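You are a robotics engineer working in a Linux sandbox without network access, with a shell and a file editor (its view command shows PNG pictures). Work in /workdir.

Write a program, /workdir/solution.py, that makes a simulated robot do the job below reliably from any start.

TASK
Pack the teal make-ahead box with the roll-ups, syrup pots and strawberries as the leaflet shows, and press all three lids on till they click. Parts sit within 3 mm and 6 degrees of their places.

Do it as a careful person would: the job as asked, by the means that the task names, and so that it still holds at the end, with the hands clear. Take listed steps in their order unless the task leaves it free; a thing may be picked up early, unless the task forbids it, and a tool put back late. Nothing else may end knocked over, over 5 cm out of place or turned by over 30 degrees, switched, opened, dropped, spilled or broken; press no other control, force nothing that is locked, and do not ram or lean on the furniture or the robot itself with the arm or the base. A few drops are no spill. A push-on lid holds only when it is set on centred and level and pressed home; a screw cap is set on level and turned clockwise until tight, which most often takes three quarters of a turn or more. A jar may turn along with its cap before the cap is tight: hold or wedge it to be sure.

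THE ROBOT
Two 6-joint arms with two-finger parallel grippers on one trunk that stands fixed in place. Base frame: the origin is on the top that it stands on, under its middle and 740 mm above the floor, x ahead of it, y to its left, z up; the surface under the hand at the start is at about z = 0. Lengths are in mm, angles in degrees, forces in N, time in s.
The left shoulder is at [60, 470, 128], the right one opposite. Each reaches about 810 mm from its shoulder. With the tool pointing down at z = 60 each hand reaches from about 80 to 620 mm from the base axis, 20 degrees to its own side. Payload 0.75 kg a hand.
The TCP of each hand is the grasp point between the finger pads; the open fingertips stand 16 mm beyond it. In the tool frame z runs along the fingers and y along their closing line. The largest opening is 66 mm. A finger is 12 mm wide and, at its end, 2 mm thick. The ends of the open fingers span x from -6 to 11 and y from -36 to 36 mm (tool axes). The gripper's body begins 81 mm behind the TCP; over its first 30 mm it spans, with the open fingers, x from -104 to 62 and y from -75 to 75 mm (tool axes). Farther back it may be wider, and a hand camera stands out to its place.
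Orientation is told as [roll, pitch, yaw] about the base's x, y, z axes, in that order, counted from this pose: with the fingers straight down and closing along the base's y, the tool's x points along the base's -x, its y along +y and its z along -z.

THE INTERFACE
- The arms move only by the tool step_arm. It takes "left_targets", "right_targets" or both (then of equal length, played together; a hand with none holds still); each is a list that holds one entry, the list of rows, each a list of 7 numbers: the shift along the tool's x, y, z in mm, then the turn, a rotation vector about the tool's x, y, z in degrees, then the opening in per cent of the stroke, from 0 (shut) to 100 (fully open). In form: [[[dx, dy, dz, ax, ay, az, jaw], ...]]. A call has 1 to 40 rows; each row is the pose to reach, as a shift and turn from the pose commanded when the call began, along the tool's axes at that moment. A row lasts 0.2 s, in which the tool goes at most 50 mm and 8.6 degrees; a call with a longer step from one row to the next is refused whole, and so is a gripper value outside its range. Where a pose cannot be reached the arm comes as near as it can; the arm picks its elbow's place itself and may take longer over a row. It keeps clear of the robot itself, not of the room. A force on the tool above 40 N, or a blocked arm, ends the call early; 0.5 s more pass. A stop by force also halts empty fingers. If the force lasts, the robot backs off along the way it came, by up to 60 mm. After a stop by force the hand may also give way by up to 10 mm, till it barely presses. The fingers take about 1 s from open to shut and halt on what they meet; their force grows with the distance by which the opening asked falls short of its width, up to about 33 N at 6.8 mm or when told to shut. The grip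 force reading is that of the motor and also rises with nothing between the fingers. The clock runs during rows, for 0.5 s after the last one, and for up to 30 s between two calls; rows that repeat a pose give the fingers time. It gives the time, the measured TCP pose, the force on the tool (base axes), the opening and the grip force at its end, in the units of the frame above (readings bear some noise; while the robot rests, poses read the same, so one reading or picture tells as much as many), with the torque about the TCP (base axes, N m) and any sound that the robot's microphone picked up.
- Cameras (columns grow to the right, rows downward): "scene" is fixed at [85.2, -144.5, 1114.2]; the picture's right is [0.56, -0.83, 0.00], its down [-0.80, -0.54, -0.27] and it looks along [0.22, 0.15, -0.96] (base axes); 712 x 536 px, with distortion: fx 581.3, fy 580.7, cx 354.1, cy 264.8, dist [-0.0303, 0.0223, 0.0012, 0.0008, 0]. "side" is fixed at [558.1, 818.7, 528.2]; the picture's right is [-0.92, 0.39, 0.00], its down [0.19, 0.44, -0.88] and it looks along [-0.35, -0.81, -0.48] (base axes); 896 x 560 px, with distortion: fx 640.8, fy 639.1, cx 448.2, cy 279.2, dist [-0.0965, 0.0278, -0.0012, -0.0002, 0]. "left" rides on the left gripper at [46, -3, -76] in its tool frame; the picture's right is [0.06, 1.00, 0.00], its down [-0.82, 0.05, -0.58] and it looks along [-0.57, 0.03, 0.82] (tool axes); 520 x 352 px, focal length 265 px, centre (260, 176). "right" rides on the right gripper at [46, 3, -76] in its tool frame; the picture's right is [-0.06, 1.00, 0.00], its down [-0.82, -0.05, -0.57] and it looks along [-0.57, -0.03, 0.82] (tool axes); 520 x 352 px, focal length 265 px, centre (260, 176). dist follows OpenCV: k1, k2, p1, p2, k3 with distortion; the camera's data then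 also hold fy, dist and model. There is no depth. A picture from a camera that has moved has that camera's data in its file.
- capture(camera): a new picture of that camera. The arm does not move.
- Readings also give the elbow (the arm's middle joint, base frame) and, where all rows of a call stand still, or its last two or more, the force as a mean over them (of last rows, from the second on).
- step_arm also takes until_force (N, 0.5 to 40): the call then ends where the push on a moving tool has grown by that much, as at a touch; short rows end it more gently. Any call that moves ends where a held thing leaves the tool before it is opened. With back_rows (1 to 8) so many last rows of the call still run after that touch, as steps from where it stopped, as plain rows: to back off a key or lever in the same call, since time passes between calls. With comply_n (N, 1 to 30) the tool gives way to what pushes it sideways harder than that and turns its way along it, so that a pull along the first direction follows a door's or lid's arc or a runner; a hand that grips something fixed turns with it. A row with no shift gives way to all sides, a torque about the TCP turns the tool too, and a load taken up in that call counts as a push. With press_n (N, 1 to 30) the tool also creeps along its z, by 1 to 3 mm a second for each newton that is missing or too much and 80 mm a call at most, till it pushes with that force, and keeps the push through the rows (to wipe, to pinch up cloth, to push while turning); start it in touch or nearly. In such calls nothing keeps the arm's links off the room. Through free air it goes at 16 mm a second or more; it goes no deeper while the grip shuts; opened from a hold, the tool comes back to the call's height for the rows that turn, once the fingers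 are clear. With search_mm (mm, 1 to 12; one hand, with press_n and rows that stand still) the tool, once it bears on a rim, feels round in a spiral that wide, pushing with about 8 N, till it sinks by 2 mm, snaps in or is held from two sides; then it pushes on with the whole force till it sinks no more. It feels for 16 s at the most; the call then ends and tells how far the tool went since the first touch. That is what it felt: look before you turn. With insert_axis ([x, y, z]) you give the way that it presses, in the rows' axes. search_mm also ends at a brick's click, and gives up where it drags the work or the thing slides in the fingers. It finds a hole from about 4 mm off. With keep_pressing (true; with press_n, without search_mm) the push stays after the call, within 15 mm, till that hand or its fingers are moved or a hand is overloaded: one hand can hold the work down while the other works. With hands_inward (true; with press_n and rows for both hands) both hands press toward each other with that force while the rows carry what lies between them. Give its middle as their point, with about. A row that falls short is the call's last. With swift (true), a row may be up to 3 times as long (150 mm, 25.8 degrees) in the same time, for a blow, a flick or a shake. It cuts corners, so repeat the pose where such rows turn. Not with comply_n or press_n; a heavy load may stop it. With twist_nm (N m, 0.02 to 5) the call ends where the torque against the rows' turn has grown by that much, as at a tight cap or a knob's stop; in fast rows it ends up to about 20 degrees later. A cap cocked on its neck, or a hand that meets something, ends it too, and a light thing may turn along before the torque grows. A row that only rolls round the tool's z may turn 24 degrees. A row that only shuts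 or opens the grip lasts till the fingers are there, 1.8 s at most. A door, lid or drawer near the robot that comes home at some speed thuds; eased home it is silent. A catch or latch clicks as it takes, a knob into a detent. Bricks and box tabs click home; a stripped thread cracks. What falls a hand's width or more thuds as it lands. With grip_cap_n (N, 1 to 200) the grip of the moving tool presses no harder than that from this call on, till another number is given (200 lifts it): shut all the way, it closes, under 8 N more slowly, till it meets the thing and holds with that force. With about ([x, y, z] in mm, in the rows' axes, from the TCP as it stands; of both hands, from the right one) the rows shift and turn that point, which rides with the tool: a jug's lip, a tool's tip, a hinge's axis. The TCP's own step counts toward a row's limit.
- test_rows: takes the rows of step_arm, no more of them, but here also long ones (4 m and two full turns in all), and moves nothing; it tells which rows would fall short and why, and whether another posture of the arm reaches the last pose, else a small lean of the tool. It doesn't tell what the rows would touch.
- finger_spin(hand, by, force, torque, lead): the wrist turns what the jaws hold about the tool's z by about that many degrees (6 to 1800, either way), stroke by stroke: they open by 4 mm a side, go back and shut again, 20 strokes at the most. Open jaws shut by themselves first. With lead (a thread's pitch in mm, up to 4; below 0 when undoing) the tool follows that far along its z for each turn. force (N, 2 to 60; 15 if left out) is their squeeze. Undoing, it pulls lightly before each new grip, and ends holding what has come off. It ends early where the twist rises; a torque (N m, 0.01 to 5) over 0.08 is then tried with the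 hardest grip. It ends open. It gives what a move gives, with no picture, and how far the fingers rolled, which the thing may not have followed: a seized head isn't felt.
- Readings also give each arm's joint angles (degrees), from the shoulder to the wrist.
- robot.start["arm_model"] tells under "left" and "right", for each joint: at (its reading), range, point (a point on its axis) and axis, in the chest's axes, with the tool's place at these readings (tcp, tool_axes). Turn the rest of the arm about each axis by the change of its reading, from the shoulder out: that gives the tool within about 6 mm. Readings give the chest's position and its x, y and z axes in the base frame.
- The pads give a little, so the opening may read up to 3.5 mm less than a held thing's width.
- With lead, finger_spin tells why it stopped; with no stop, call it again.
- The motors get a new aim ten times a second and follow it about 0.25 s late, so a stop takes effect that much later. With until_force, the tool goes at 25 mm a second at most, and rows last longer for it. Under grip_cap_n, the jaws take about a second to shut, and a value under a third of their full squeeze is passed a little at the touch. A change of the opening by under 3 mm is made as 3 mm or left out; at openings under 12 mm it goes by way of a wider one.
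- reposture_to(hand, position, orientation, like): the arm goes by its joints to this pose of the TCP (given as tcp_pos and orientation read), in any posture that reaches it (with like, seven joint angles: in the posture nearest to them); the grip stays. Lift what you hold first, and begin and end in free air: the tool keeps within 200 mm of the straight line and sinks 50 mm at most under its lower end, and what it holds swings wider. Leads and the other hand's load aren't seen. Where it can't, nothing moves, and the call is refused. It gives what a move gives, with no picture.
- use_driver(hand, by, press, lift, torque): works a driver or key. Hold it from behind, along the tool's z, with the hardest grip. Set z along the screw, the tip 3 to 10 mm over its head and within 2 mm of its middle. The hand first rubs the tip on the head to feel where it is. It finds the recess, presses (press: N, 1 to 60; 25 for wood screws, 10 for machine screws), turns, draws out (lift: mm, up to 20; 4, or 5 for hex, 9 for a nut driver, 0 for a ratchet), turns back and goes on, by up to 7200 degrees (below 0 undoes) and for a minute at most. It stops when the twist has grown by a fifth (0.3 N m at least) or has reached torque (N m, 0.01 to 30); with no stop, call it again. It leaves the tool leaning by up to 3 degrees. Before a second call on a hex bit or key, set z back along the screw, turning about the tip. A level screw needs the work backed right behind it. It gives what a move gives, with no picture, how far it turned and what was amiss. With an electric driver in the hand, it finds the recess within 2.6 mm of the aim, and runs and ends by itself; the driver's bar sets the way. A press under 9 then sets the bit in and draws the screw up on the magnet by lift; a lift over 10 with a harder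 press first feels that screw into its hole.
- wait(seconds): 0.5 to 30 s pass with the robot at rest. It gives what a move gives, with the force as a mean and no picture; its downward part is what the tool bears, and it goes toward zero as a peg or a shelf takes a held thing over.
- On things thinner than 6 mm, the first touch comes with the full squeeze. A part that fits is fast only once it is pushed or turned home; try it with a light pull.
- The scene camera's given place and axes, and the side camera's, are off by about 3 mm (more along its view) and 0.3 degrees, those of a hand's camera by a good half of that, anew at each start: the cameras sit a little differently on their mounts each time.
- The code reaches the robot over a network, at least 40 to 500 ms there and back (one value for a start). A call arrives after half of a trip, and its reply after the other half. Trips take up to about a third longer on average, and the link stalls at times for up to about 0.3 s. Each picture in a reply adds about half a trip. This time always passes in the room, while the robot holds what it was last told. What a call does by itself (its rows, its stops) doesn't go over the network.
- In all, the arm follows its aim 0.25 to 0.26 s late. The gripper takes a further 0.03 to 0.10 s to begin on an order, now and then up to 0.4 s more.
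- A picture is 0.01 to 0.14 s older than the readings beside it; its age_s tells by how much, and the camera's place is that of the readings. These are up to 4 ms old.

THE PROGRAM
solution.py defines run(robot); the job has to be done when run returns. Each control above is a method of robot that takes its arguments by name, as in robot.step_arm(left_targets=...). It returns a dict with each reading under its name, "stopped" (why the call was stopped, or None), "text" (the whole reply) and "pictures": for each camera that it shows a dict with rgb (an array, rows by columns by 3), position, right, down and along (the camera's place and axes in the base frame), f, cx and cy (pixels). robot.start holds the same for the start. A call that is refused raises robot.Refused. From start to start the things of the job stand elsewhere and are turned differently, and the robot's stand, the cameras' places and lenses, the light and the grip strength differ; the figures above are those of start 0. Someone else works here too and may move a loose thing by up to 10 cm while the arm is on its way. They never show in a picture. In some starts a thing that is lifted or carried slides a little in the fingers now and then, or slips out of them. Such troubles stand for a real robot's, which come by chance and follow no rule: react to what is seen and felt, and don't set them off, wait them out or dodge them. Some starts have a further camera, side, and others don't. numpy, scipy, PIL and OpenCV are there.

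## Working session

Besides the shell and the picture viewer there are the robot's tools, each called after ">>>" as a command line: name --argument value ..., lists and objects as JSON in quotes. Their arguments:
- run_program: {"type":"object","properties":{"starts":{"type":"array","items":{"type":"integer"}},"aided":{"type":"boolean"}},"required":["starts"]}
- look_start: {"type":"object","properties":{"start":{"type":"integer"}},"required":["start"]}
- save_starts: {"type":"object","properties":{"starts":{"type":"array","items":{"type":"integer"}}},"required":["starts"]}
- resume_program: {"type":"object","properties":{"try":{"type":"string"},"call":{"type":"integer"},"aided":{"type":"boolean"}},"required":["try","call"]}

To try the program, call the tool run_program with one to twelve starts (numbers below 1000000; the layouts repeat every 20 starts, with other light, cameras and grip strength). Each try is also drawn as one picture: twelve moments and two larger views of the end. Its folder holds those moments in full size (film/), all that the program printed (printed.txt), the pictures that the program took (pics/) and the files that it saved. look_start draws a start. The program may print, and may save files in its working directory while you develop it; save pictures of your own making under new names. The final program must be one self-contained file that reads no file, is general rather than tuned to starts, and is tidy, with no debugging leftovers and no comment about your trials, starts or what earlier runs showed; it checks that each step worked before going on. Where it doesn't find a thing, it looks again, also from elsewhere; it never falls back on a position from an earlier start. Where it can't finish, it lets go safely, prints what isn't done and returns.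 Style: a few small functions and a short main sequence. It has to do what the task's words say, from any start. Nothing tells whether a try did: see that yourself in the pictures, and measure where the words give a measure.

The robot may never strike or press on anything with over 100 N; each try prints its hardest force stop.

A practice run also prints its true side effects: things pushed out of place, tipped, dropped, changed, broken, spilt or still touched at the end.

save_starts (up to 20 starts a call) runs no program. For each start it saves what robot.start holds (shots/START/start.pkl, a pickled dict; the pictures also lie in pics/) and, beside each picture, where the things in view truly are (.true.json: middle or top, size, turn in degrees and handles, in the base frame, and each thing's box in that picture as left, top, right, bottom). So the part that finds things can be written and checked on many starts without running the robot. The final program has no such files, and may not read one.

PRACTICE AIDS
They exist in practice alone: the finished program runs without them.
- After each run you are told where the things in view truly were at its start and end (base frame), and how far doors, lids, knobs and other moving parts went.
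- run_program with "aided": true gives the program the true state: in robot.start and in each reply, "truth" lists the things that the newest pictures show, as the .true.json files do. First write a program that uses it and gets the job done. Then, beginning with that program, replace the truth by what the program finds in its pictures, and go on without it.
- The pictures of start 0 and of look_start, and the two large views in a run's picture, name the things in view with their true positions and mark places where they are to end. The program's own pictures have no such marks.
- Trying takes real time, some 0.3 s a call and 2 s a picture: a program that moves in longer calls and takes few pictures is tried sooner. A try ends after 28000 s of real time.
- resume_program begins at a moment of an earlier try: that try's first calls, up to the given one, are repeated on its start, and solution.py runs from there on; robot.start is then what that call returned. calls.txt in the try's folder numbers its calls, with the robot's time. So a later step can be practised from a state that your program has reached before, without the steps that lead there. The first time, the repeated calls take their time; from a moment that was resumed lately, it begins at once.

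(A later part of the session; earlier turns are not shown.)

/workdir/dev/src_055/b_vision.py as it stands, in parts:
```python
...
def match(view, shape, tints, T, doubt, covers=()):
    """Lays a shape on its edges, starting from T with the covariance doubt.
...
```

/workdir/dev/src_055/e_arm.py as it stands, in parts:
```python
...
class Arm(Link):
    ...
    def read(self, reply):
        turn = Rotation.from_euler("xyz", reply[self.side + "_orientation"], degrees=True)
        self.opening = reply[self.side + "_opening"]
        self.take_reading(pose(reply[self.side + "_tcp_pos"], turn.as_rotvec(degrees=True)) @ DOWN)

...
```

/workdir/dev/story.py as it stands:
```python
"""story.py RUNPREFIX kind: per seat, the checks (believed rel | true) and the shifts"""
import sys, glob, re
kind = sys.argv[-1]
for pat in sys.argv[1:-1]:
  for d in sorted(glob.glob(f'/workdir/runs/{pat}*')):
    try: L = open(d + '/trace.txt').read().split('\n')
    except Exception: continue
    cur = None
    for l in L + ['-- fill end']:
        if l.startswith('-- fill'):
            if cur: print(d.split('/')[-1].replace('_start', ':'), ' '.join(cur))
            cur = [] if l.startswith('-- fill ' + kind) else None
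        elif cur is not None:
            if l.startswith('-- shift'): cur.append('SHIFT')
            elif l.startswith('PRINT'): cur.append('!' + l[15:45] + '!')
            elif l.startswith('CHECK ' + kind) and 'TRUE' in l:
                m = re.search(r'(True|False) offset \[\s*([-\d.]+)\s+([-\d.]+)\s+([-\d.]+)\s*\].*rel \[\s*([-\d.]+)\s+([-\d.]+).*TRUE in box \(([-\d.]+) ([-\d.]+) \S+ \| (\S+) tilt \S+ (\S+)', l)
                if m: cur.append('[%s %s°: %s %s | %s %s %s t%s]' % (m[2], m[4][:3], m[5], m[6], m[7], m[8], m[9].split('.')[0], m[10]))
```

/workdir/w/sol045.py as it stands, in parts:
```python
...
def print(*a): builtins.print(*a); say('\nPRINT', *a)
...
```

```bash
cd /workdir; grep -n "fill\|CHECK\|shift\|PRINT" runs/055_start160/trace.txt | cut -c1-220 | sed -n 1,70p
```

```text
40:-- fill box
47:CHECK box False offset [154.39   0.66   6.62] tries 0 rel [  9.5 154.1  -0.3  -0.4   0.1   6.6]
80:CHECK box True offset [ 1.3  -0.04  0.01] tries 1 rel [ 0.8 -1.  -0.1 -0.   0.   0. ]
81:-- fill long divider
88:CHECK long divider False offset [261.36   0.66  89.52] tries 0 rel [  95.7 -256.9    0.6    0.2    0.2   89.5]
111:PRINT Setback: the box is not where it was
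118:CHECK box False offset [40.54  0.04  0.09] tries 1 rel [ 2.  40.5 -0.1 -0.  -0.  -0.1]
119:-- fill box
126:CHECK box False offset [40.24  0.2   0.16] tries 1 rel [ 0.6 40.2 -0.2 -0.1 -0.1  0.1]
161:CHECK box True offset [0.58 0.12 0.16] tries 2 rel [-0.6 -0.1 -0.1 -0.  -0.1  0.1]
192:CHECK long divider True offset [0.32 0.78 0.37] tries 2 rel [ 0.5  0.2  0.7  0.4  0.  -0.2] TRUE in box (8.0 1.0 4.0 | -89.0 tilt 0.0) 0
193:-- fill short divider
200:CHECK short divider False offset [100.93   0.43   0.43] tries 0 rel [170.3  54.2   0.4  -0.   -0.  179.6]
238:CHECK short divider True offset [0.79 0.24 0.87] tries 1 rel [  -0.1    0.8    0.2    0.     1.4 -179.7] TRUE in box (61.0 1.0 4.0 | 1.0 tilt 0.0) 0
239:-- fill rack
246:CHECK rack False offset [311.92   0.98   3.2 ] tries 0 rel [-298.7  210.4    0.6   -0.2   -0.2  176.8]
288:CHECK rack True offset [1.09 0.48 0.31] tries 1 rel [ -1.4  -0.5   0.3   0.1  -0.1 179.7] TRUE in box (-55.0 -1.0 4.0 | 180.0 tilt 0.0) 0
289:-- fill roll-up
296:CHECK roll-up False offset [191.6    2.13   0.18] tries 0 rel [ 164.3 -194.4    2.1   -0.     0.1   -0.2]
329:CHECK roll-up False offset [3.27 0.95 0.32] tries 1 rel [2.2 1.1 0.7 0.1 0.3 0.1] TRUE in box (-56.0 -66.0 21.0 | 0.0 tilt 0.0) 9
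330:-- shift roll-up left
345:CHECK rack False offset [2.25 0.99 0.21] tries 1 rel [ -1.9  -1.6   0.8   0.1  -0.2 179.8] TRUE in box (-55.0 -2.0 4.0 | 180.0 tilt 0.0) 0
346:-- fill rack
354:CHECK rack False offset [2.03 1.05 0.18] tries 1 rel [ -1.7  -1.5   0.8   0.1  -0.2 179.8] TRUE in box (-55.0 -2.0 4.0 | 180.0 tilt 0.0) 0
355:-- shift rack left
377:CHECK rack True offset [1.07 1.15 0.21] tries 2 rel [  1.3  -0.5   0.9   0.2  -0.2 179.8] TRUE in box (-52.0 -1.0 4.0 | 180.0 tilt 0.0) 0
385:CHECK roll-up True offset [2.24 1.6  0.29] tries 2 rel [-1.6  0.9  1.5  0.1 -0.2 -0.2] TRUE in box (-51.0 -66.0 21.0 | 0.0 tilt 0.0) 13
386:-- fill roll-up
393:CHECK roll-up False offset [176.11   1.12   0.04] tries 0 rel [ 164.4 -122.9    1.1    0.     0.    -0. ]
426:CHECK roll-up True offset [1.88 0.85 0.18] tries 1 rel [ 1.3 -0.4  0.7  0.1 -0.2  0. ] TRUE in box (-55.0 64.0 21.0 | 0.0 tilt 0.0) 8
427:-- fill roll-up
434:CHECK roll-up False offset [212.85   1.49   0.2 ] tries 0 rel [ 164.3 -268.8    1.5   -0.    -0.    -0.2]
468:CHECK roll-up True offset [1.58 1.14 0.31] tries 1 rel [ 0.9  1.2  0.9 -0.  -0.3 -0. ] TRUE in box (-53.0 -28.0 21.0 | 0.0 tilt 0.0) 9
469:-- fill roll-up
476:CHECK roll-up False offset [213.79   2.93   0.23] tries 0 rel [ 163.9 -272.8    2.8    0.     0.1   -0.2]
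509:CHECK roll-up True offset [0.59 0.96 0.35] tries 1 rel [  -0.    -0.3    0.7    0.5   -0.  -179.9] TRUE in box (-53.0 26.0 21.0 | 180.0 tilt 0.0) 9
510:-- fill syrup pot
517:CHECK syrup pot False offset [413.49   0.15   0.07] tries 0 rel [-412.5   28.4    0.1   -0.    -0.1   89.8]
552:CHECK syrup pot True offset [0.64 0.32 0.19] tries 1 rel [ -0.6  -0.1   0.2  -0.1   0.2 119.9] TRUE in box (82.0 48.0 4.5 | 30.0 tilt 0.0) 0
553:-- fill syrup pot
560:CHECK syrup pot False offset [502.65   0.41   0.05] tries 0 rel [-487.4  122.8    0.4   -0.    -0.1   89.8]
595:CHECK syrup pot True offset [ 0.36 -0.02  0.11] tries 1 rel [-0.1 -0.4 -0.1  0.   0.1 44.6] TRUE in box (84.0 -47.0 4.5 | -46.0 tilt 0.0) 0
596:-- fill pot lid
603:CHECK pot lid False offset [232.4  -31.13   0.27] tries 0 rel [-193.7 -128.4  -31.3    0.1   -0.2  -30.1]
637:CHECK pot lid True offset [0.14 0.64 0.48] tries 1 rel [ -0.1   0.1   0.4   0.5   0.1 -14.9] TRUE in box (82.0 48.0 30.8 | -171.0 tilt 0.0) 0
638:-- fill pot lid
645:CHECK pot lid False offset [390.25 -26.53   0.03] tries 0 rel [ 349.4 -173.9  -26.6    0.    -0.    45.3]
679:CHECK pot lid True offset [0.53 0.63 0.62] tries 1 rel [-0.3  0.4  0.3  0.6  0.1 74.9] TRUE in box (83.0 -47.0 30.8 | 41.0 tilt 0.0) 0
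693:CHECK pot lid True offset [0.54 0.33 0.71] tries 1 rel [-0.3  0.4 -0.1  0.7  0.2 74.9] TRUE in box (82.0 -46.0 29.8 | 41.0 tilt 0.0) 0
694:-- fill strawberry
701:CHECK strawberry False offset [215.8    1.57  88.56] tries 0 rel [ 20.6 214.8   1.5   0.1   0.  -88.6]
737:CHECK strawberry True offset [1.6  0.31 1.11] tries 1 rel [-0.7 -1.4  0.3  0.1  0.   1.1] TRUE in box (38.0 47.0 4.3 | 91.0 tilt 0.0) 0
738:-- fill strawberry
745:CHECK strawberry False offset [312.17   1.21  88.2 ] tries 0 rel [114.6 290.4   1.2   0.1   0.1 -88.2]
782:CHECK strawberry False offset [3.21 0.54 1.57] tries 1 rel [ 2.2 -2.4  0.5 -0.   0.2 -1.6] TRUE in box (39.0 -44.0 4.3 | 88.0 tilt 0.0) 0
783:-- shift strawberry right
804:CHECK strawberry True offset [1.62 0.37 0.12] tries 2 rel [ 1.6 -0.4  0.4  0.  -0.  -0.1] TRUE in box (37.0 -45.0 4.3 | 90.0 tilt 0.0) 0
811:-- fill box lid
818:CHECK box lid False offset [394.49 -44.6    0.39] tries 0 rel [322.8 226.8 -44.6  -0.1  -0.  179.6]
855:CHECK box lid True offset [0.52 0.49 0.08] tries 1 rel [  -0.4    0.3    0.4    0.1   -0.  -180. ] TRUE in box (0.0 0.0 49.5 | 0.0 tilt 0.0) 0
858:PRINT The box is packed and its three lids have clicked.
```

```bash
cd /workdir; python3 dev/story.py 05 roll-up > w/rollstory.txt; wc -l w/rollstory.txt; python3 - <<'E'
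import re,numpy as np
first=[];last=[]
for l in open('/workdir/w/rollstory.txt'):
    m=re.findall(r'\[([\d.]+) ([\d.]+)°: (\S+) (\S+) \| (\S+) (\S+) (\S+) t(\S+)\]',l)
    if m:
        first.append([float(x) for x in m[0]]); last.append([float(x) for x in m[-1]])
first=np.array(first); last=np.array(last)
for t in (1.4,1.6,1.8,2.0,2.2,2.4): print(t,(first[:,0]>t).mean().round(3))
x=last[:,4]+54.3; y=last[:,5]-np.array([min((64.15,-64.15,26.1,-26.1),key=lambda c:abs(c-v)) for v in last[:,5]])
r=np.hypot(x,y); ok=r<8
for lo,hi in ((0,.6),(.6,1),(1,1.4),(1.4,1.7),(1.7,2),(2,2.3),(2.3,3)):
    s=ok&(last[:,0]>=lo)&(last[:,0]<hi)
    if s.any(): print(lo,hi,s.sum(),r[s].mean().round(2),np.sort(r[s])[-4:].round(1))
print(np.c_[x,y,last[:,0]][ok&(r>2.6)])
E
cat dev/final.py
```

```text
137 w/rollstory.txt
1.4 0.372
1.6 0.263
1.8 0.161
2.0 0.088
2.2 0.066
2.4 0.058
0 0.6 12 1.05 [1.3 1.3 1.6 1.9]
0.6 1 36 1.32 [2.1 2.2 2.3 2.7]
1 1.4 38 1.59 [2.5 2.5 2.5 3.3]
1.4 1.7 25 1.62 [2.2 2.3 2.4 2.7]
1.7 2 19 1.84 [2.2 2.2 2.7 2.7]
2 2.3 4 2.02 [0.9 1.3 2.5 3.3]
2.3 3 2 2.99 [2.8 3.1]
[[-1.7  -2.1   1.79]
 [ 2.3  -2.15  2.95]
 [-1.7   2.1   0.67]
 [ 1.2  -3.05  1.31]
 [-1.7  -2.15  1.65]
 [-2.7  -1.9   2.07]
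 [-2.7   0.1   1.88]
 [-2.7  -0.85  2.84]]
"""final.py RUNPREFIX...: true and believed misses of the loose parts in the box's frame, just before the box lid is fetched"""
import sys; a=sys.argv[1:]; sys.argv=['x']; exec(open('/workdir/dev/lv.py').read().split("if __name__")[0])
import re
G={'rack':('roll-up rack',[(-54.3,0)]),'roll-up':('french toast roll-up',[(-54.3,y) for y in (64.15,-64.15,26.1,-26.1)]),'syrup pot':('syrup pot',[(82.8,47),(82.8,-47)]),'strawberry':('garnish strawberry',[(36.1,47),(36.1,-47)]),
   'long divider':('long divider',[(8,0)]),'short divider':('short divider',[(60.7,0)])}
R={}
for pat in a:
  for f in sorted(glob.glob(f'/workdir/runs/{pat}*/log.pkl')):
    run=f.split('/')[-2]; tr=open(f.replace('log.pkl','trace.txt')).read()
    if '-- fill box lid' not in tr: continue
    n=int(re.findall(r'LOOK (\d+)',tr[:tr.index('-- fill box lid')])[-1]); L=looks(run); line=''
    for k,(name,gs) in G.items():
        for g in gs:
            P=[]
            for m in range(n-4 if k=='strawberry' else n-25,n+12):
                T=L[m]['truth'] if m in L else None
                b=[t for t in T or [] if t['name']=='make-ahead box']
                if b:
                    B=inv(level(*b[0]['centre'],b[0]['yaw'])); P+=[p[:2]-g for t in T if t['name']==name for p in [carried(B,t['centre'])] if norm(p[:2]-g)<8]
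            th=L[n]['things']; B=inv([t for t in th if t[0]=='box'][0][1]); q=[p[:2]-g for t in th if t[0]==k for p in [(B@t[1])[:3,3]] if norm(p[:2]-g)<8]
            if P and q:
                R.setdefault((k,g),[]).append([*np.mean(P,0),*q[0]])
                if k in('rack','roll-up','strawberry'): line+=' %s(%.1f %.1f|%.1f %.1f)'%(k[0:2],*np.mean(P,0),*q[0])
    print(run[:3]+run[9:],line)
for k,v in R.items():
    v=np.array(v); e=norm(v[:,:2],axis=1); print(k,len(v),'true',v[:,:2].mean(0),v[:,:2].std(0),'believed',v[:,2:].mean(0),v[:,2:].std(0),'diff sd',(v[:,:2]-v[:,2:]).std(0),'max %.1f'%e.max())
```

```bash
cd /workdir; python3 dev/final.py 05 | tail -12; python3 dev/final.py 05 | head -80 | cut -c1-200 | grep -c . 
```

```text
055168  ra(-1.7 0.0|-1.7 0.5) ro(-1.7 -0.2|-0.8 1.2) ro(0.3 -0.8|-0.3 -0.1) ro(0.3 0.9|0.4 1.2) ro(-0.7 1.1|-0.6 1.3) st(0.9 0.0|1.6 -0.8) st(-0.1 0.0|0.2 -0.1)
('rack', (-54.3, 0)) 33 true [-0.48 -0.14] [0.72 0.63] believed [-0.74  0.23] [0.74 0.54] diff sd [0.38 0.38] max 2.3
('roll-up', (-54.3, 64.15)) 33 true [-0.46 -0.14] [0.96 1.14] believed [-0.53  0.81] [0.81 0.71] diff sd [0.62 0.77] max 3.6
('roll-up', (-54.3, -64.15)) 33 true [-0.23 -0.44] [1.15 0.86] believed [-0.59 -0.12] [0.92 0.75] diff sd [0.5  0.44] max 3.8
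('roll-up', (-54.3, 26.1)) 33 true [ 0.04 -0.38] [0.84 1.24] believed [-0.2   0.13] [0.85 0.96] diff sd [0.38 0.48] max 3.2
('roll-up', (-54.3, -26.1)) 33 true [-0.37  0.09] [0.86 1.3 ] believed [-0.68  0.37] [0.76 1.06] diff sd [0.34 0.45] max 3.4
('syrup pot', (82.8, 47)) 33 true [-0.53  0.18] [0.56 0.64] believed [0.18 0.48] [0.84 0.66] diff sd [0.88 0.63] max 2.1
('syrup pot', (82.8, -47)) 33 true [-0.64  0.17] [0.61 0.68] believed [-0.14  0.08] [0.72 0.48] diff sd [0.76 0.74] max 2.2
('strawberry', (36.1, 47)) 33 true [ 0.53 -0.29] [0.89 0.64] believed [ 0.54 -0.35] [1.04 0.56] diff sd [0.67 0.7 ] max 2.8
('strawberry', (36.1, -47)) 33 true [0.15 0.35] [0.94 1.04] believed [0.27 0.47] [0.64 0.84] diff sd [0.58 0.47] max 2.4
('long divider', (8, 0)) 33 true [-0.31  0.03] [0.43 0.43] believed [-0.39  0.13] [0.32 0.34] diff sd [0.38 0.35] max 1.5
('short divider', (60.7, 0)) 33 true [-0.36 -0.06] [0.56 0.63] believed [-0.04  0.06] [0.83 0.39] diff sd [0.78 0.45] max 2.0
44
```

```bash
cd /workdir; python3 dev/final.py 05 > w/final05.txt; python3 - <<'E'
import re,numpy as np
np.set_printoptions(precision=2,suppress=True,linewidth=200)
rel=[]
for l in open('/workdir/w/final05.txt'):
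    if not l[0].isdigit(): continue
    m=re.findall(r'(\w\w)\((\S+) (\S+)\|(\S+) (\S+)\)',l)
    v=np.array([[float(x) for x in k[1:]] for k in m if k[0]!='st'])
    if len(v)!=5: continue
    rel.append((v[1:]-v[0])[:,[1,3]])
    if np.hypot(v[:,0],v[:,1]).max()>2.5: print(l.split(' st(')[0])
rel=np.array(rel)
for k in range(4):
    print(k,'true rel y',rel[:,k,0].mean().round(2),rel[:,k,0].std().round(2),np.sort(rel[:,k,0]).round(1))
    print(k,'bel  rel y',rel[:,k,1].mean().round(2),rel[:,k,1].std().round(2),np.sort(rel[:,k,1]).round(1))
E
```

```text
050130  ra(-1.3 -0.7|-1.5 -0.6) ro(-0.6 0.1|-0.9 -0.1) ro(-0.8 -1.5|-0.9 -1.3) ro(-1.4 -1.8|-1.5 -1.3) ro(-2.1 -1.6|-2.0 -1.3)
050135  ra(-1.1 0.4|-2.5 1.2) ro(-1.1 0.5|-2.8 1.6) ro(-2.1 0.8|-0.8 1.0) ro(-0.3 -0.0|-1.5 0.7) ro(-3.1 1.2|-3.2 1.9)
054154  ra(-0.7 -2.0|-0.9 -0.9) ro(-1.7 -3.2|-1.6 -1.6) ro(-0.7 -1.8|-0.9 -0.8) ro(-0.7 -3.1|-0.6 -1.6) ro(-1.7 -2.9|-2.0 -1.4)
055160  ra(1.3 -1.0|1.3 -0.3) ro(-0.7 -0.2|-0.8 0.3) ro(3.3 -1.8|1.9 -0.8) ro(1.3 -0.1|0.8 0.4) ro(0.3 -1.9|-0.6 -0.9)
0 true rel y -0.02 0.83 [-1.2 -1.2 -1.2 -1.2 -1.2 -1.2 -1.1 -1.1 -1.  -0.7 -0.7 -0.2 -0.2 -0.2 -0.1 -0.1  0.1  0.2  0.4  0.5  0.8  0.8  0.8  0.8  0.8  0.8  0.8  0.8  0.8  0.9  0.9  0.9  0.9]
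0 bel  rel y 0.58 0.34 [-0.7 -0.5  0.2  0.3  0.4  0.5  0.5  0.5  0.6  0.6  0.6  0.6  0.6  0.6  0.7  0.7  0.7  0.7  0.7  0.7  0.7  0.7  0.7  0.8  0.8  0.8  0.8  0.8  0.8  0.8  0.8  0.9  0.9]
1 true rel y -0.27 0.64 [-0.9 -0.9 -0.9 -0.8 -0.8 -0.8 -0.8 -0.8 -0.8 -0.8 -0.8 -0.8 -0.8 -0.8 -0.8 -0.7 -0.6 -0.5 -0.4 -0.3  0.1  0.2  0.2  0.2  0.2  0.2  0.2  0.2  0.4  0.7  0.8  1.2  1.2]
1 bel  rel y -0.35 0.46 [-0.7 -0.7 -0.7 -0.7 -0.7 -0.7 -0.7 -0.7 -0.7 -0.7 -0.7 -0.6 -0.6 -0.6 -0.6 -0.6 -0.6 -0.6 -0.5 -0.5 -0.4 -0.4 -0.3 -0.3 -0.2 -0.2 -0.1  0.1  0.2  0.5  0.7  0.8  0.8]
2 true rel y -0.24 0.9 [-2.1 -1.5 -1.3 -1.1 -1.1 -1.1 -1.1 -1.1 -1.1 -1.1 -1.1 -1.1 -0.9 -0.9 -0.4 -0.1 -0.1 -0.1 -0.1  0.   0.3  0.3  0.5  0.5  0.5  0.9  0.9  0.9  0.9  0.9  0.9  0.9  1. ]
2 bel  rel y -0.11 0.64 [-0.8 -0.7 -0.7 -0.7 -0.7 -0.7 -0.7 -0.7 -0.7 -0.7 -0.7 -0.7 -0.6 -0.6 -0.6 -0.6 -0.6 -0.5 -0.2  0.2  0.5  0.6  0.6  0.6  0.6  0.6  0.7  0.7  0.7  0.7  0.7  0.7  0.8]
3 true rel y 0.23 0.95 [-0.9 -0.9 -0.9 -0.9 -0.9 -0.9 -0.9 -0.9 -0.9 -0.9 -0.9 -0.7 -0.7 -0.7  0.5  0.7  0.7  0.8  1.1  1.1  1.1  1.1  1.1  1.1  1.1  1.1  1.1  1.1  1.1  1.1  1.1  1.1  1.5]
3 bel  rel y 0.14 0.69 [-0.7 -0.7 -0.7 -0.7 -0.7 -0.7 -0.7 -0.7 -0.7 -0.7 -0.6 -0.6 -0.5 -0.5  0.4  0.7  0.7  0.7  0.7  0.7  0.7  0.7  0.7  0.7  0.7  0.7  0.8  0.8  0.8  0.8  0.8  0.8  0.8]
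```

```bash
cd /workdir; sed -n 268,288p runs/055_start160/trace.txt | cut -c1-200; sed -n 312,385p runs/055_start160/trace.txt | cut -c1-200
```

```text
LOOK 83 #221 right 0.8s: box <0.59/0.57/1 0.58/0.58/0> ERR(8.3 -0.1 -0.2|0.1); roll-up ERR(10.1 -1.3 0.3|-0.1); roll-up ERR(9.8 -0.6 0.3|-0.3); roll-up ERR(10.4 3.9 -0.3|-0.1); roll-up ERR(10.5 5.8 -0
  #222 t=411 l (195.3 57.5 81.1 | 90.1 tilt 0.6) o3.2 F[0.4, -1.1, 0.7] g25.9    miss [-0.1  0.2  1.5] OFF [ 0.2 40.8  0.1]
  #223 t=412 l (195.2 57.5 73.6 | 90.1 tilt 0.7) o3.2 F[-0.2, -0.9, 1.0] g25.8    miss [-0.2  0.2  1. ] OFF [ 0.4 33.5  0.2]
  #224 t=414 l (196.4 57.2 65.9 | 90.0 tilt 0.6) o3.2 F[0.1, -0.4, -0.2] g25.9    miss [ 0.9 -0.1  0.3] OFF [ 1.  25.6  0.1]
  #225 t=415 l (196.6 57.7 59.1 | 90.0 tilt 0.6) o3.2 F[0.9, -0.6, 1.4] g26.1    miss [1.2 0.4 0.5] OFF [ 1.4 18.8  0.1]
  #226 t=417 l (195.7 57.4 52.3 | 89.9 tilt 0.6) o3.2 F[-0.2, -0.9, 0.0] g26.5    miss [0.3 0.1 0.7] OFF [ 0.3 12.   0.2]
  #227 t=419 l (195.6 57.1 45.1 | 90.0 tilt 0.5) o3.2 F[0.5, -1.1, 0.3] g26.4    miss [ 0.2 -0.2  0.5] OFF [0.2 4.9 0.2]
  #228 t=420 l (195.4 57.6 43.4 | 89.9 tilt 0.5) o3.2 F[0.6, -0.6, 0.2] g26.1    miss [0.  0.3 0.5]
LOOK 84 #229 left 0.2s: box ?? <->; long divider ERR(8.2 0.5 0.4|-0.7); short divider ERR(8.5 0.0 0.7|-0.6); rack <0.97/0.91/1 0.97/0.91/0> ERR(9.0 -0.8 0.2|-0.1)
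LOOK 85 #230 right 0.7s: box <0.62/0.60/3 0.69/0.60/1> ERR(8.2 -0.1 -0.2|-0.0); roll-up ERR(10.1 -1.2 0.5|-0.1); roll-up ERR(9.8 -0.6 0.3|-0.3); roll-up ERR(10.4 3.9 -0.3|-0.1); roll-up ERR(10.5 5.7 -
-- let_go rack box left
  #231 t=423 l (195.3 58.0 42.8 | 89.9 tilt 0.6) o19.2 F[-0.4, 0.1, 0.4] g0.1   
  #232 t=425 l (193.9 56.9 59.1 | 90.0 tilt 0.6) o19.2 F[-0.4, -0.3, -1.3] g0.1    miss [-1.4 -0.9  3.3]
  #233 t=427 l (192.4 56.1 96.8 | 90.2 tilt 0.6) o19.2 F[-0.7, 0.9, -1.8] g0.0    miss [-1.5 -0.4  0.8]
-- approach rack left
  #234 t=428 l (194.7 91.8 148.8 | 90.2 tilt 0.2) o66.0 F[0.4, -3.8, -0.9] g0.1    miss [-0.7 -1.6  3.5]
LOOK 86 #235 left 0.6s: box <0.87/0.79/3 0.87/0.80/1> ERR(8.1 -1.0 -0.2|0.2); pot lid ERR(7.6 0.0 -0.3|0.0); long divider ERR(7.9 -0.5 0.3|-0.7); short divider ERR(8.3 -0.9 0.7|-0.6); rack <0.94/0.85/
  #236 t=431 l (193.1 57.6 96.3 | 89.9 tilt 0.1) o66.0 F[-0.3, 2.7, 0.0] g0.0    miss [-1.6 -0.1  0.3]
LOOK 87 #237 left 0.5s: box <0.89/0.80/1 0.89/0.81/1> ERR(8.2 -0.8 -0.2|0.2); pot lid ERR(7.6 0.0 -0.3|0.0); long divider ERR(8.0 -0.3 0.3|-0.7); short divider ERR(8.4 -0.6 0.6|-0.6); rack <0.98/0.91/
LOOK 88 #238 right 0.6s: box <0.69/0.63/3 0.79/0.67/1> ERR(8.1 -0.6 -0.2|0.1); rack ERR(8.8 0.2 0.6|-0.2); roll-up ERR(10.0 -1.1 0.5|-0.1); roll-up ERR(9.7 -0.5 0.3|-0.3); roll-up ERR(10.3 3.9 -0.4|-0
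CHECK rack True offset [1.09 0.48 0.31] tries 1 rel [ -1.4  -0.5   0.3   0.1  -0.1 179.7] TRUE in box (-55.0 -1.0 4.0 | 180.0 tilt 0.0) 0
  #256 t=467 l (132.5 56.5 42.7 | 89.7 tilt 17.0) o23.6 F[-0.4, -1.1, 1.3] g1.4    miss [-0.7 -0.6  0.6]
LOOK 95 #257 left 0.4s: box <1.00/0.86/0 1.00/0.88/0> ERR(8.1 -0.6 -0.1|0.1); rack <1.00/0.80/0 1.00/0.81/0> ERR(8.7 0.4 0.9|-0.1); long divider ERR(7.9 -0.1 0.5|-0.8); roll-up <0.80/0.80/0 0.80/0.80/
LOOK 96 #258 right 0.6s: box <0.79/0.73/2 0.86/0.78/1> ERR(8.1 -0.6 -0.1|0.1); rack <0.74/0.61/1 0.76/0.62/0> ERR(8.6 0.4 1.0|-0.1); roll-up ERR(10.2 3.8 -0.2|-0.0); roll-up ERR(10.0 5.4 -0.3|-0.0); l
  #259 t=470 l (132.5 57.0 40.6 | 89.9 tilt 16.8) o23.6 F[-0.8, -1.0, 1.4] g1.3    miss [-0.7 -0.2  0.6] OFF [ 1.1 11.6  0.2]
  #260 t=472 l (133.3 58.2 31.8 | 90.1 tilt 16.7) o23.6 F[1.3, -1.2, 0.9] g1.9    miss [ 0.   1.  -0.2]
LOOK 97 #261 left 0.4s: box <1.00/0.86/0 1.00/0.88/0> ERR(8.3 -0.6 -0.1|0.1); rack <0.98/0.92/0 0.98/0.92/0> ERR(9.0 0.5 1.0|-0.1); long divider ERR(8.1 -0.0 0.5|-0.7); roll-up <0.89/0.89/0 0.89/0.89/
LOOK 98 #262 right 0.6s: box <0.82/0.75/1 0.85/0.77/1> ERR(8.1 -0.3 -0.1|-0.0); rack <0.73/0.60/1 0.72/0.60/0> ERR(8.8 0.6 1.0|-0.1); roll-up ERR(10.2 3.7 -0.2|-0.0); roll-up ERR(10.0 5.3 -0.4|-0.0); 
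-- let_go roll-up rack left
  #263 t=475 l (133.1 58.5 31.0 | 90.0 tilt 16.9) o31.6 F[-0.8, -0.3, 1.1] g0.0   
  #264 t=477 l (137.2 57.1 44.6 | 89.9 tilt 16.8) o31.6 F[0.3, -0.6, -1.4] g0.0    miss [ 0.3 -1.4  1.2]
  #265 t=479 l (153.6 56.4 95.3 | 90.1 tilt 16.7) o31.6 F[0.8, -1.2, -1.2] g0.1    miss [ 1.1 -0.9 -0. ]
-- approach roll-up left
  #266 t=482 l (165.6 103.2 134.0 | 90.0 tilt 17.0) o65.6 F[0.8, -2.3, 0.8] g0.1    miss [0.7 0.3 0.4]
LOOK 99 #267 left 0.7s: box <0.92/0.84/2 0.89/0.82/1> ERR(8.0 -0.9 -0.0|0.2); rack <0.90/0.83/0 0.90/0.83/0> ERR(8.5 0.3 1.0|-0.1); pot lid ERR(7.5 0.0 -0.3|0.0); long divider ERR(7.9 -0.4 0.5|-0.7); 
  #268 t=485 l (153.5 81.3 95.5 | 90.0 tilt 16.8) o65.6 F[1.0, -0.5, -0.2] g0.1    miss [1.5 0.1 0.2]
LOOK 100 #269 left 0.6s: box <0.97/0.86/1 0.95/0.86/0> ERR(8.1 -0.8 -0.0|0.2); rack <0.96/0.87/0 0.96/0.87/0> ERR(8.6 0.5 1.0|-0.1); pot lid ERR(7.5 -0.0 -0.3|0.0); long divider ERR(7.9 -0.3 0.4|-0.6)
LOOK 101 #270 right 0.6s: box <0.79/0.74/5 0.85/0.77/3> ERR(8.1 -0.8 -0.1|0.1); roll-up ERR(9.8 -1.1 0.7|-0.1); roll-up ERR(8.7 0.9 0.2|0.0); roll-up ERR(10.2 3.8 -0.2|-0.0); roll-up ERR(10.0 5.3 -0.4
CHECK roll-up False offset [3.27 0.95 0.32] tries 1 rel [2.2 1.1 0.7 0.1 0.3 0.1] TRUE in box (-56.0 -66.0 21.0 | 0.0 tilt 0.0) 9
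-- shift roll-up left
-- grasp roll-up left
  #271 t=490 l (152.4 81.9 93.3 | 90.3 tilt 17.1) o34.7 F[0.1, 1.1, 1.1] g0.1   
  #272 t=492 l (138.0 81.7 53.8 | 90.2 tilt 16.8) o34.7 F[0.8, -0.6, 0.7] g0.0 {'until_force': 15}   miss [-0.5 -0.2 -0.7]
LOOK 102 #273 left 0.3s: box ERR(8.1 -0.9 -0.1|0.2); rack ERR(8.6 0.6 1.1|-0.1); long divider ERR(7.9 -0.3 0.4|-0.7); roll-up <0.77/0.76/1 0.79/0.80/0> ERR(8.8 0.9 0.4|0.0)
  #274 t=495 l (133.8 68.0 36.3 | 90.2 tilt 17.1) o34.7 F[-1.9, 2.4, 0.2] g0.0 {'until_force': 15}   miss [ 0.9 -0.9 -0.1]
  #275 t=498 l (132.9 66.4 36.5 | 90.0 tilt 17.0) o21.4 F[-0.7, 2.2, 1.6] g8.8 {'grip_cap_n': 1.5}  
  #276 t=500 l (133.8 62.7 39.4 | 89.9 tilt 17.1) o21.6 F[-1.1, 3.1, -1.0] g3.6    miss [-0.2 -1.4  0.3]
LOOK 103 #277 left 0.4s: box <1.00/0.85/0 1.00/0.89/0> ERR(7.7 -0.8 -0.1|0.3); rack <0.98/0.86/1 0.96/0.84/0> ERR(8.5 0.6 1.1|-0.1); long divider ERR(7.5 -0.2 0.4|-0.5); roll-up <0.87/0.87/10 0.89/0.8
LOOK 104 #278 right 0.7s: box <0.74/0.72/4 0.84/0.76/2> ERR(8.1 -0.6 -0.1|0.1); rack <0.75/0.60/0 0.76/0.61/0> ERR(8.6 0.7 1.1|-0.1); roll-up ERR(9.8 -1.1 0.8|-0.1); roll-up ERR(10.2 3.8 -0.2|-0.0); r
  #279 t=503 l (133.5 64.2 38.3 | 90.3 tilt 16.9) o21.6 F[1.5, -4.0, 0.0] g4.0    miss [-0.4 -0.3  0.1]
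-- let_go roll-up rack left
  #280 t=504 l (133.3 64.2 38.5 | 90.2 tilt 16.9) o34.7 F[0.8, -3.3, -1.3] g0.1   
  #281 t=506 l (136.8 63.6 51.8 | 90.0 tilt 17.2) o34.7 F[0.9, -0.4, -1.5] g0.3    miss [-0.3 -0.8  0.9]
  #282 t=508 l (150.9 63.6 96.0 | 90.1 tilt 17.1) o34.7 F[-0.3, 0.3, -2.1] g0.0    miss [ 0.6 -0.9  0.6]
CHECK rack False offset [2.25 0.99 0.21] tries 1 rel [ -1.9  -1.6   0.8   0.1  -0.2 179.8] TRUE in box (-55.0 -2.0 4.0 | 180.0 tilt 0.0) 0
-- fill rack
-- approach rack left
  #283 t=510 r (267.6 -134.4 210.7 | -70.3 tilt 32.0) o65.8 F[-1.3, -1.6, -0.5] g0.1    miss [-0.8  0.  -0.7]
  #284 t=512 l (193.9 94.9 145.7 | 90.3 tilt 0.2) o65.6 F[1.2, -2.7, -0.5] g0.0    miss [ 0.3  1.2 -0.5]
LOOK 105 #285 left 0.7s: box <0.85/0.80/1 0.85/0.80/1> ERR(8.0 -0.5 -0.1|0.2); roll-up ERR(8.6 1.0 -0.3|-0.0); pot lid ERR(7.5 0.0 -0.2|0.0); long divider ERR(7.8 0.1 0.4|-0.6); short divider ERR(8.2 
  #286 t=514 l (194.1 57.9 96.8 | 90.0 tilt 0.2) o65.6 F[-1.2, 2.7, 0.0] g0.1    miss [ 0.6 -0.8  0.8]
LOOK 106 #287 left 0.6s: box <0.87/0.80/1 0.88/0.82/1> ERR(8.1 -0.3 -0.1|0.2); roll-up ERR(8.6 1.2 -0.0|-0.1); pot lid ERR(7.5 0.0 -0.2|0.0); long divider ERR(7.9 0.4 0.4|-0.6); short divider ERR(8.2 
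LOOK 107 #288 right 0.7s: box <0.75/0.68/3 0.81/0.67/1> ERR(8.2 -0.4 -0.1|0.2); rack ERR(8.8 0.7 1.1|0.0); roll-up ERR(9.8 -1.0 0.9|-0.1); roll-up ERR(8.9 1.3 0.4|-0.2); roll-up ERR(10.2 3.8 -0.2|-0.0
CHECK rack False offset [2.03 1.05 0.18] tries 1 rel [ -1.7  -1.5   0.8   0.1  -0.2 179.8] TRUE in box (-55.0 -2.0 4.0 | 180.0 tilt 0.0) 0
-- shift rack left
-- grasp rack left
  #289 t=520 l (194.7 55.9 97.3 | 90.0 tilt 0.6) o19.7 F[-0.7, 1.7, 0.4] g0.1   
  #290 t=523 l (193.2 58.9 66.3 | 89.8 tilt 0.1) o19.7 F[0.8, -0.6, 1.2] g0.1 {'until_force': 15}   miss [-0.5  0.2  0.1]
LOOK 108 #291 left 0.4s: box ERR(8.2 -0.4 -0.1|0.2); roll-up ERR(8.9 1.3 0.4|-0.2); long divider ERR(8.0 0.2 0.4|-0.7); short divider ERR(8.3 0.2 0.7|-0.8); rack <0.95/0.87/1 0.95/0.87/0> ERR(8.8 0.6 
  #292 t=526 l (193.6 58.7 43.5 | 89.9 tilt 0.3) o19.7 F[-0.1, -0.8, 0.6] g0.0 {'until_force': 15}   miss [-0.2  0.1 -0.1]
  #293 t=527 l (193.8 59.0 43.2 | 89.9 tilt 0.3) o3.2 F[0.7, 0.2, 5.9] g25.6 {'grip_cap_n': 200}  
  #294 t=529 l (194.9 57.4 46.0 | 90.3 tilt 0.5) o3.2 F[-1.0, 2.0, -0.7] g26.0    miss [-0.4 -0.1  0.1]
LOOK 109 #295 left 0.3s: box ?? <->; roll-up ERR(8.5 0.4 1.0|-1.1); long divider ERR(8.0 0.1 0.4|-0.5); short divider ERR(8.4 0.1 0.7|-0.6); rack <0.92/0.87/1 0.92/0.88/1> ERR(8.5 -0.1 0.9|-0.7)
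LOOK 110 #296 right 0.7s: box <0.61/0.61/2 0.71/0.62/1> ERR(8.3 -0.6 -0.1|0.2); roll-up ERR(9.7 -1.0 0.9|-0.1); roll-up ERR(8.5 0.5 1.2|-1.1); roll-up ERR(10.2 3.8 -0.2|-0.0); strawberry ERR(9.6 -0.3 
  #297 t=532 l (194.1 55.8 45.1 | 90.1 tilt 0.6) o3.2 F[-1.3, 3.0, -2.5] g26.2    miss [-1.4 -1.1  0.3]
  #298 t=533 l (195.4 56.2 45.1 | 90.1 tilt 0.6) o3.2 F[0.6, -0.2, -2.5] g26.1    miss [-0.  -0.7  0.3]
-- let_go rack box left
  #299 t=535 l (195.2 55.9 44.2 | 90.1 tilt 0.6) o19.2 F[1.3, -1.7, -0.1] g0.0   
  #300 t=537 l (195.3 54.1 58.1 | 90.2 tilt 0.6) o19.2 F[-0.2, 0.0, -2.0] g0.1    miss [ 0.  -1.8  0.9]
  #301 t=539 l (195.5 53.1 96.5 | 90.2 tilt 0.7) o19.2 F[-0.7, -0.4, -1.7] g0.1    miss [-0.3 -0.9  0.5]
-- approach rack left
  #302 t=540 l (195.7 91.2 145.4 | 89.9 tilt 0.1) o65.5 F[1.5, -3.1, 0.2] g0.0    miss [0.8 0.5 0.1]
LOOK 111 #303 left 0.7s: box <0.86/0.80/1 0.85/0.80/1> ERR(8.2 -0.5 -0.1|0.2); roll-up ERR(9.0 0.5 0.4|-0.3); pot lid ERR(7.5 -0.0 -0.2|0.0); long divider ERR(8.1 0.1 0.4|-0.6); short divider ERR(8.3 
  #304 t=543 l (195.6 54.3 96.1 | 90.0 tilt 0.3) o65.5 F[-1.6, 3.4, -0.6] g0.1    miss [ 0.8 -1.4  0.1]
LOOK 112 #305 left 0.5s: box <0.89/0.81/1 0.89/0.83/1> ERR(8.2 -0.2 -0.1|0.2); roll-up ERR(8.9 0.6 0.6|-0.3); pot lid ERR(7.5 0.0 -0.2|0.0); long divider ERR(8.0 0.4 0.4|-0.6); short divider ERR(8.3 0
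LOOK 113 #306 right 0.7s: box <0.74/0.67/3 0.79/0.66/1> ERR(8.2 -0.4 -0.1|0.2); rack ERR(8.7 0.7 1.2|0.0); roll-up ERR(9.7 -0.9 1.0|-0.1); roll-up ERR(8.9 0.6 0.8|-0.3); roll-up ERR(10.2 3.8 -0.2|-0.0
CHECK rack True offset [1.07 1.15 0.21] tries 2 rel [  1.3  -0.5   0.9   0.2  -0.2 179.8] TRUE in box (-52.0 -1.0 4.0 | 180.0 tilt 0.0) 0
-- approach roll-up left
  #307 t=548 r (205.2 -134.8 212.2 | -70.0 tilt 32.0) o65.8 F[1.4, 2.3, 0.1] g0.2    miss [1.2 0.1 0.9]
  #308 t=550 l (164.6 97.6 134.6 | 89.8 tilt 16.8) o65.5 F[0.9, -3.5, 0.0] g0.0    miss [ 0.3 -0.8 -0.6]
LOOK 114 #309 left 0.7s: box <0.91/0.83/1 0.89/0.83/1> ERR(8.2 -0.5 -0.1|0.2); rack <0.94/0.86/0 0.93/0.86/0> ERR(8.8 0.8 1.2|0.0); pot lid ERR(7.5 -0.0 -0.2|0.0); long divider ERR(8.0 0.2 0.4|-0.7); 
  #310 t=552 l (151.8 77.6 94.8 | 89.6 tilt 17.1) o65.5 F[0.2, 1.6, 1.0] g0.1    miss [-0.2  1.  -0.5]
LOOK 115 #311 left 0.6s: box <0.97/0.86/1 0.97/0.87/0> ERR(8.2 -0.5 -0.1|0.2); rack <0.84/0.75/1 0.72/0.68/2> ERR(8.8 0.7 1.1|0.1); pot lid ERR(7.5 -0.0 -0.2|0.0); long divider ERR(8.1 0.2 0.4|-0.6); 
LOOK 116 #312 right 0.5s: box <0.81/0.75/3 0.85/0.77/2> ERR(8.2 -0.4 -0.1|0.2); roll-up ERR(8.9 0.7 1.0|-0.2); roll-up ERR(10.2 3.8 -0.2|-0.0); roll-up ERR(10.0 5.4 -0.5|0.0); long divider ERR(8.0 0.2
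CHECK roll-up True offset [2.24 1.6  0.29] tries 2 rel [-1.6  0.9  1.5  0.1 -0.2 -0.2] TRUE in box (-51.0 -66.0 21.0 | 0.0 tilt 0.0) 13
```

```bash
cd /workdir; cat dev/lv.py | head -60; ls dev
```

```text
"""lv.py RUN n,n,n cols scale [raw] [crop=x,y,w,h]  : overlays of logged looks (turned upright)"""
import sys, pickle, glob
import numpy as np, cv2
np.set_printoptions(precision=2, suppress=True, linewidth=220)
for f in sorted(glob.glob('/workdir/dev/src/*.py')): exec(compile(open(f).read(), f, 'exec'))
KIND = {k.name: k for k in list(globals().values()) if isinstance(k, Kind)}
def loadlog(run): return pickle.load(open(glob.glob(f'/workdir/runs/{run}*/log.pkl')[0], 'rb'))
def looks(run): return {l['n']: l for l in loadlog(run) if l['kind'] == 'look'}
def picture(l): return {**l['pic'], 'rgb': cv2.imdecode(l['png'], 1)[:, :, ::-1].copy()}
def tile(ims, cols, out='/workdir/w/s.png'):
    ims = list(ims); h = max(i.shape[0] for i in ims); w = max(i.shape[1] for i in ims)
    ims = [np.pad(i, ((0, h - i.shape[0]), (0, w - i.shape[1]), (0, 0))) for i in ims]
    while len(ims) % cols: ims.append(np.zeros_like(ims[0]))
    cv2.imwrite(out, np.vstack([np.hstack(ims[i:i + cols]) for i in range(0, len(ims), cols)]))
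def coversof(l):
    back = inv(l['cam']); c = [(KIND[n].shape, back @ T, .7) for n, T, *_ in l['things']]
    return c + [(Shape(both_fingers(FINGER, a[1]) + HAND, 3), back @ a[0], 1.) for a in l['arms'].values()]
def overlay(l, scale=1.5, raw=False, gamma=.8, crop=None):
    v = View(picture(l)); src = picture(l)['rgb'] if l['name'] != 'scene' else v.image
    im = cv2.resize((255 * np.clip(src / 255, 0, 1) ** gamma).astype(np.uint8)[:, :, ::-1], None, fx=scale, fy=scale, interpolation=cv2.INTER_CUBIC)
    if not raw:
        cov = coversof(l); oks = [t[3] for t in l['things']] + ['f', 'f']
        for k, (sh, T, _) in enumerate(cov):
            o = Outline(v, sh, T, cov[:k] + cov[k + 1:]); col = {True: (0, 255, 0), False: (0, 0, 255), None: (255, 128, 0), 'f': (255, 0, 255)}[oks[k] if oks[k] in (None, 'f') else bool(oks[k])]
            for p in o.pixels: cv2.circle(im, tuple(np.round(((p + .5) * scale - .5) * 4).astype(int)), 3, col, -1, shift=2)
    if l['name'] != 'scene': im = im[::-1, ::-1].copy()
    if crop: x, y, w, h = (int(c * scale) for c in crop); im = im[y:y + h, x:x + w].copy()
    cv2.putText(im, f"{l['n']} {l['name']}", (5, 20), 0, .7, (0, 255, 255), 2)
    return im
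if __name__ == '__main__':
    L = looks(sys.argv[1]); ns = [n for part in sys.argv[2].split(',') for n in range(int(part.split('-')[0]), int(part.split('-')[-1]) + 1)]
    crop = [list(map(int, a[5:].split(','))) for a in sys.argv if a.startswith('crop=')]; g = [float(a[2:]) for a in sys.argv if a.startswith('g=')]
    tile([overlay(L[n], float(sys.argv[4]), 'raw' in sys.argv, g[0] if g else .8, crop[0] if crop else None) for n in ns if n in L], int(sys.argv[3]))
b1.py
bcrop.py
berry.py
berrytrue.py
bias.py
breach.py
bshow.py
bst.py
bstat.py
btilt.py
byaw.py
c1.py
c2.py
cal55.py
caldata.py
calfit.py
calrep.py
calres.py
cap.py
case.py
cases.py
checks.py
creep.py
creep2.py
creep3.py
dbg.py
drift.py
e1.py
e2.py
e3.py
e4.py
e5.py
e6.py
ed.py
elb.py
elb2.py
elb3.py
elb4.py
er.py
ex1.py
ex2.py
ex3.py
ex4.py
ex_creep.py
ex_off.py
ex_roll.py
ex_roll2.py
exlib.py
exp_berry.py
exp_drop.py
exp_rel.py
exp_rel2.py
exp_t.py
f1.py
final.py
fit.py
graze.py
h2.py
h3.py
h4.py
h5.py
heap.py
heldno.py
heldroll.py
heldtrue.py
hints.py
hopg.py
inbox.py
inbox2.py
inner.py
ins.py
jl.py
k1.py
k2.py
k3.py
k4.py
kin_test.py
lag.py
lag2.py
lag3.py
leaf.py
leaf2.py
leaf3.py
leaf4.py
leaf5.py
lv.py
minx.py
mk.sh
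mnt.py
mnt2.py
mnt3.py
mnt4.py
mountdiff.py
multi.py
multi2.py
old
ortho.py
ortho2.py
ortho3.py
ov.py
p1.py
p125.py
p2.py
p3.py
p4.py
plot.py
potdbg.py
potpic.py
pots.py
pots2.py
pots3.py
pots4.py
q1.py
q2.py
q3.py
q4.py
q5.py
q6.py
r1.py
r2.py
r3.py
r4.py
reachmap.py
rebuild.py
recall.py
relbias.py
release.py
relg.py
relsum.py
replay.py
rev.py
rolldata.py
rollgrip.py
rolltint.py
rolltrue.py
rollx.py
rolly.py
s1.py
s2.py
s3.py
scene.py
score.py
seen.py
seg.sh
settle.py
settle2.py
sheet.py
slide2.py
slide3.py
slides.py
src
src_043
src_044
src_047
src_049
src_050
src_054
src_055
stats.py
story.py
sum.py
surv.py
surv2.py
survey.py
t1.py
t10.py
t11.py
t12.py
t13.py
t14.py
t15.py
t2.py
t3.py
t4.py
t5.py
t6.py
t7.py
t8.py
t9.py
tint2.py
tint3.py
tints.py
tool.py
tp.py
tr.sh
tray.py
tray2.py
v0.py
why.py
wig.py
x1.py
x2.py
```

```bash
cd /workdir; cat > dev/relerr.py <<'E'
"""relerr.py RUNPREFIX...: the arm's miss at a release against the part's miss afterwards (both in the box's frame)"""
import sys,glob,re,numpy as np
np.set_printoptions(precision=2,suppress=True,linewidth=200)
R={}; S=[]
for pat in sys.argv[1:]:
  for d in sorted(glob.glob(f'/workdir/runs/{pat}*')):
    try: L=open(d+'/trace.txt').read().split('\n')
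    except Exception: continue
    mv=lambda l: re.match(r'\s+#\d+ t=\d+ (\w) \((\S+) (\S+) (\S+) \|',l)
    ms=lambda l: re.search(r'miss \[\s*(\S+)\s+(\S+)\s+(\S+?)\s*\]',l)
    for i,l in enumerate(L):
        m=re.match(r'-- let_go (rack|roll-up|strawberry) (box|rack) ',l)
        if not m: continue
        kind=m[1]; prev=[k for k in range(i-1,i-12,-1) if mv(L[k]) and ms(L[k])]
        if not prev or not mv(L[i+1]): continue
        p=prev[0]; miss=np.array([float(x) for x in ms(L[p]).groups()])[:2]
        a=np.array([float(x) for x in mv(L[p]).groups()[1:3]]); b=np.array([float(x) for x in mv(L[i+1]).groups()[1:3]])
        chk=next((x for x in L[i:i+30] if x.startswith('CHECK '+kind)),None)
        if not chk or 'TRUE' not in chk: continue
        rel=[float(x) for x in re.search(r'rel \[(.*?)\]',chk)[1].split()]
        if np.hypot(*rel[:2])>4.5: continue
        box=lambda v: np.array([-v[1],v[0]])
        r=np.array(rel[:2]); r=np.array([-r[1],r[0]]) if kind=='strawberry' else r
        mode=next(x.split()[1] for x in L[i::-1] if x.startswith(('-- shift','-- insert')))
        if kind=='roll-up':
            rk=[x for x in L[:i] if x.startswith('CHECK rack')][-1]
            if abs(float(re.search(r'rel \[(.*?)\]',rk)[1].split()[5]))>90: r=-r
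        R.setdefault((kind,mode),[]).append([*box(miss),*box(miss+b-a),*r])
for k,v in sorted(R.items()):
    v=np.array(v); print(k,len(v),'miss',v[:,:2].mean(0),v[:,:2].std(0),'at opening',v[:,2:4].mean(0),v[:,2:4].std(0),'after',v[:,4:].mean(0),v[:,4:].std(0),'after-miss sd',(v[:,4:]-v[:,:2]).std(0),'after-opening',(v[:,4:]-v[:,2:4]).std(0))
E
python3 dev/relerr.py 05; cat dev/settle.py | head -40
```

```text
('rack', 'insert') 34 miss [ 0.01 -0.1 ] [0.39 0.45] at opening [-0.16 -0.06] [0.51 0.54] after [-0.86  0.09] [0.59 0.53] after-miss sd [0.63 0.43] after-opening [0.51 0.44]
('rack', 'shift') 17 miss [-0.32  0.02] [0.48 0.44] at opening [-0.04  0.06] [0.53 0.45] after [-0.48  0.31] [0.66 0.51] after-miss sd [0.59 0.66] after-opening [0.52 0.64]
('roll-up', 'insert') 136 miss [-0.03  0.01] [0.44 0.43] at opening [-0.24 -0.07] [0.63 0.53] after [-0.18 -0.1 ] [0.8  0.76] after-miss sd [0.68 0.89] after-opening [0.62 0.91]
('roll-up', 'shift') 5 miss [-0.24 -0.26] [0.25 0.48] at opening [-0.08  0.52] [0.28 0.89] after [-0.2  -0.24] [0.92 0.85] after-miss sd [0.87 0.73] after-opening [0.7  0.55]
('strawberry', 'insert') 65 miss [0.03 0.04] [0.48 0.66] at opening [-0.11  0.21] [0.59 0.63] after [0.48 0.09] [1.14 0.86] after-miss sd [1.1  0.85] after-opening [1.1  0.68]
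('strawberry', 'shift') 13 miss [ 0.03 -0.16] [0.5  0.46] at opening [-0.14  0.96] [0.66 1.19] after [-0.06  0.63] [1.43 1.02] after-miss sd [1.49 1.05] after-opening [1.47 1.39]
import sys,re,glob
for pat in sys.argv[1:]:
  for d in sorted(glob.glob(f'/workdir/runs/{pat}*/trace.txt')):
    L=open(d).read().split('\n'); out=[]
    for i,l in enumerate(L):
        if l.startswith('-- let_go') and any(k in l for k in('rack ','roll-up ','strawberry ')):
            j=i-1; m=[]
            while L[j].startswith('  #'): m.insert(0,L[j].split('miss')[-1].strip()); j-=1
            while not L[j].startswith('  #'): j-=1
            if m: out.append(l.split()[2][:5]+' '+L[j].split('miss')[-1].strip()+' -> '+' '.join(m))
    print(d.split('/')[-2]); print('\n'.join('   '+re.sub(' +',' ',o) for o in out))
```

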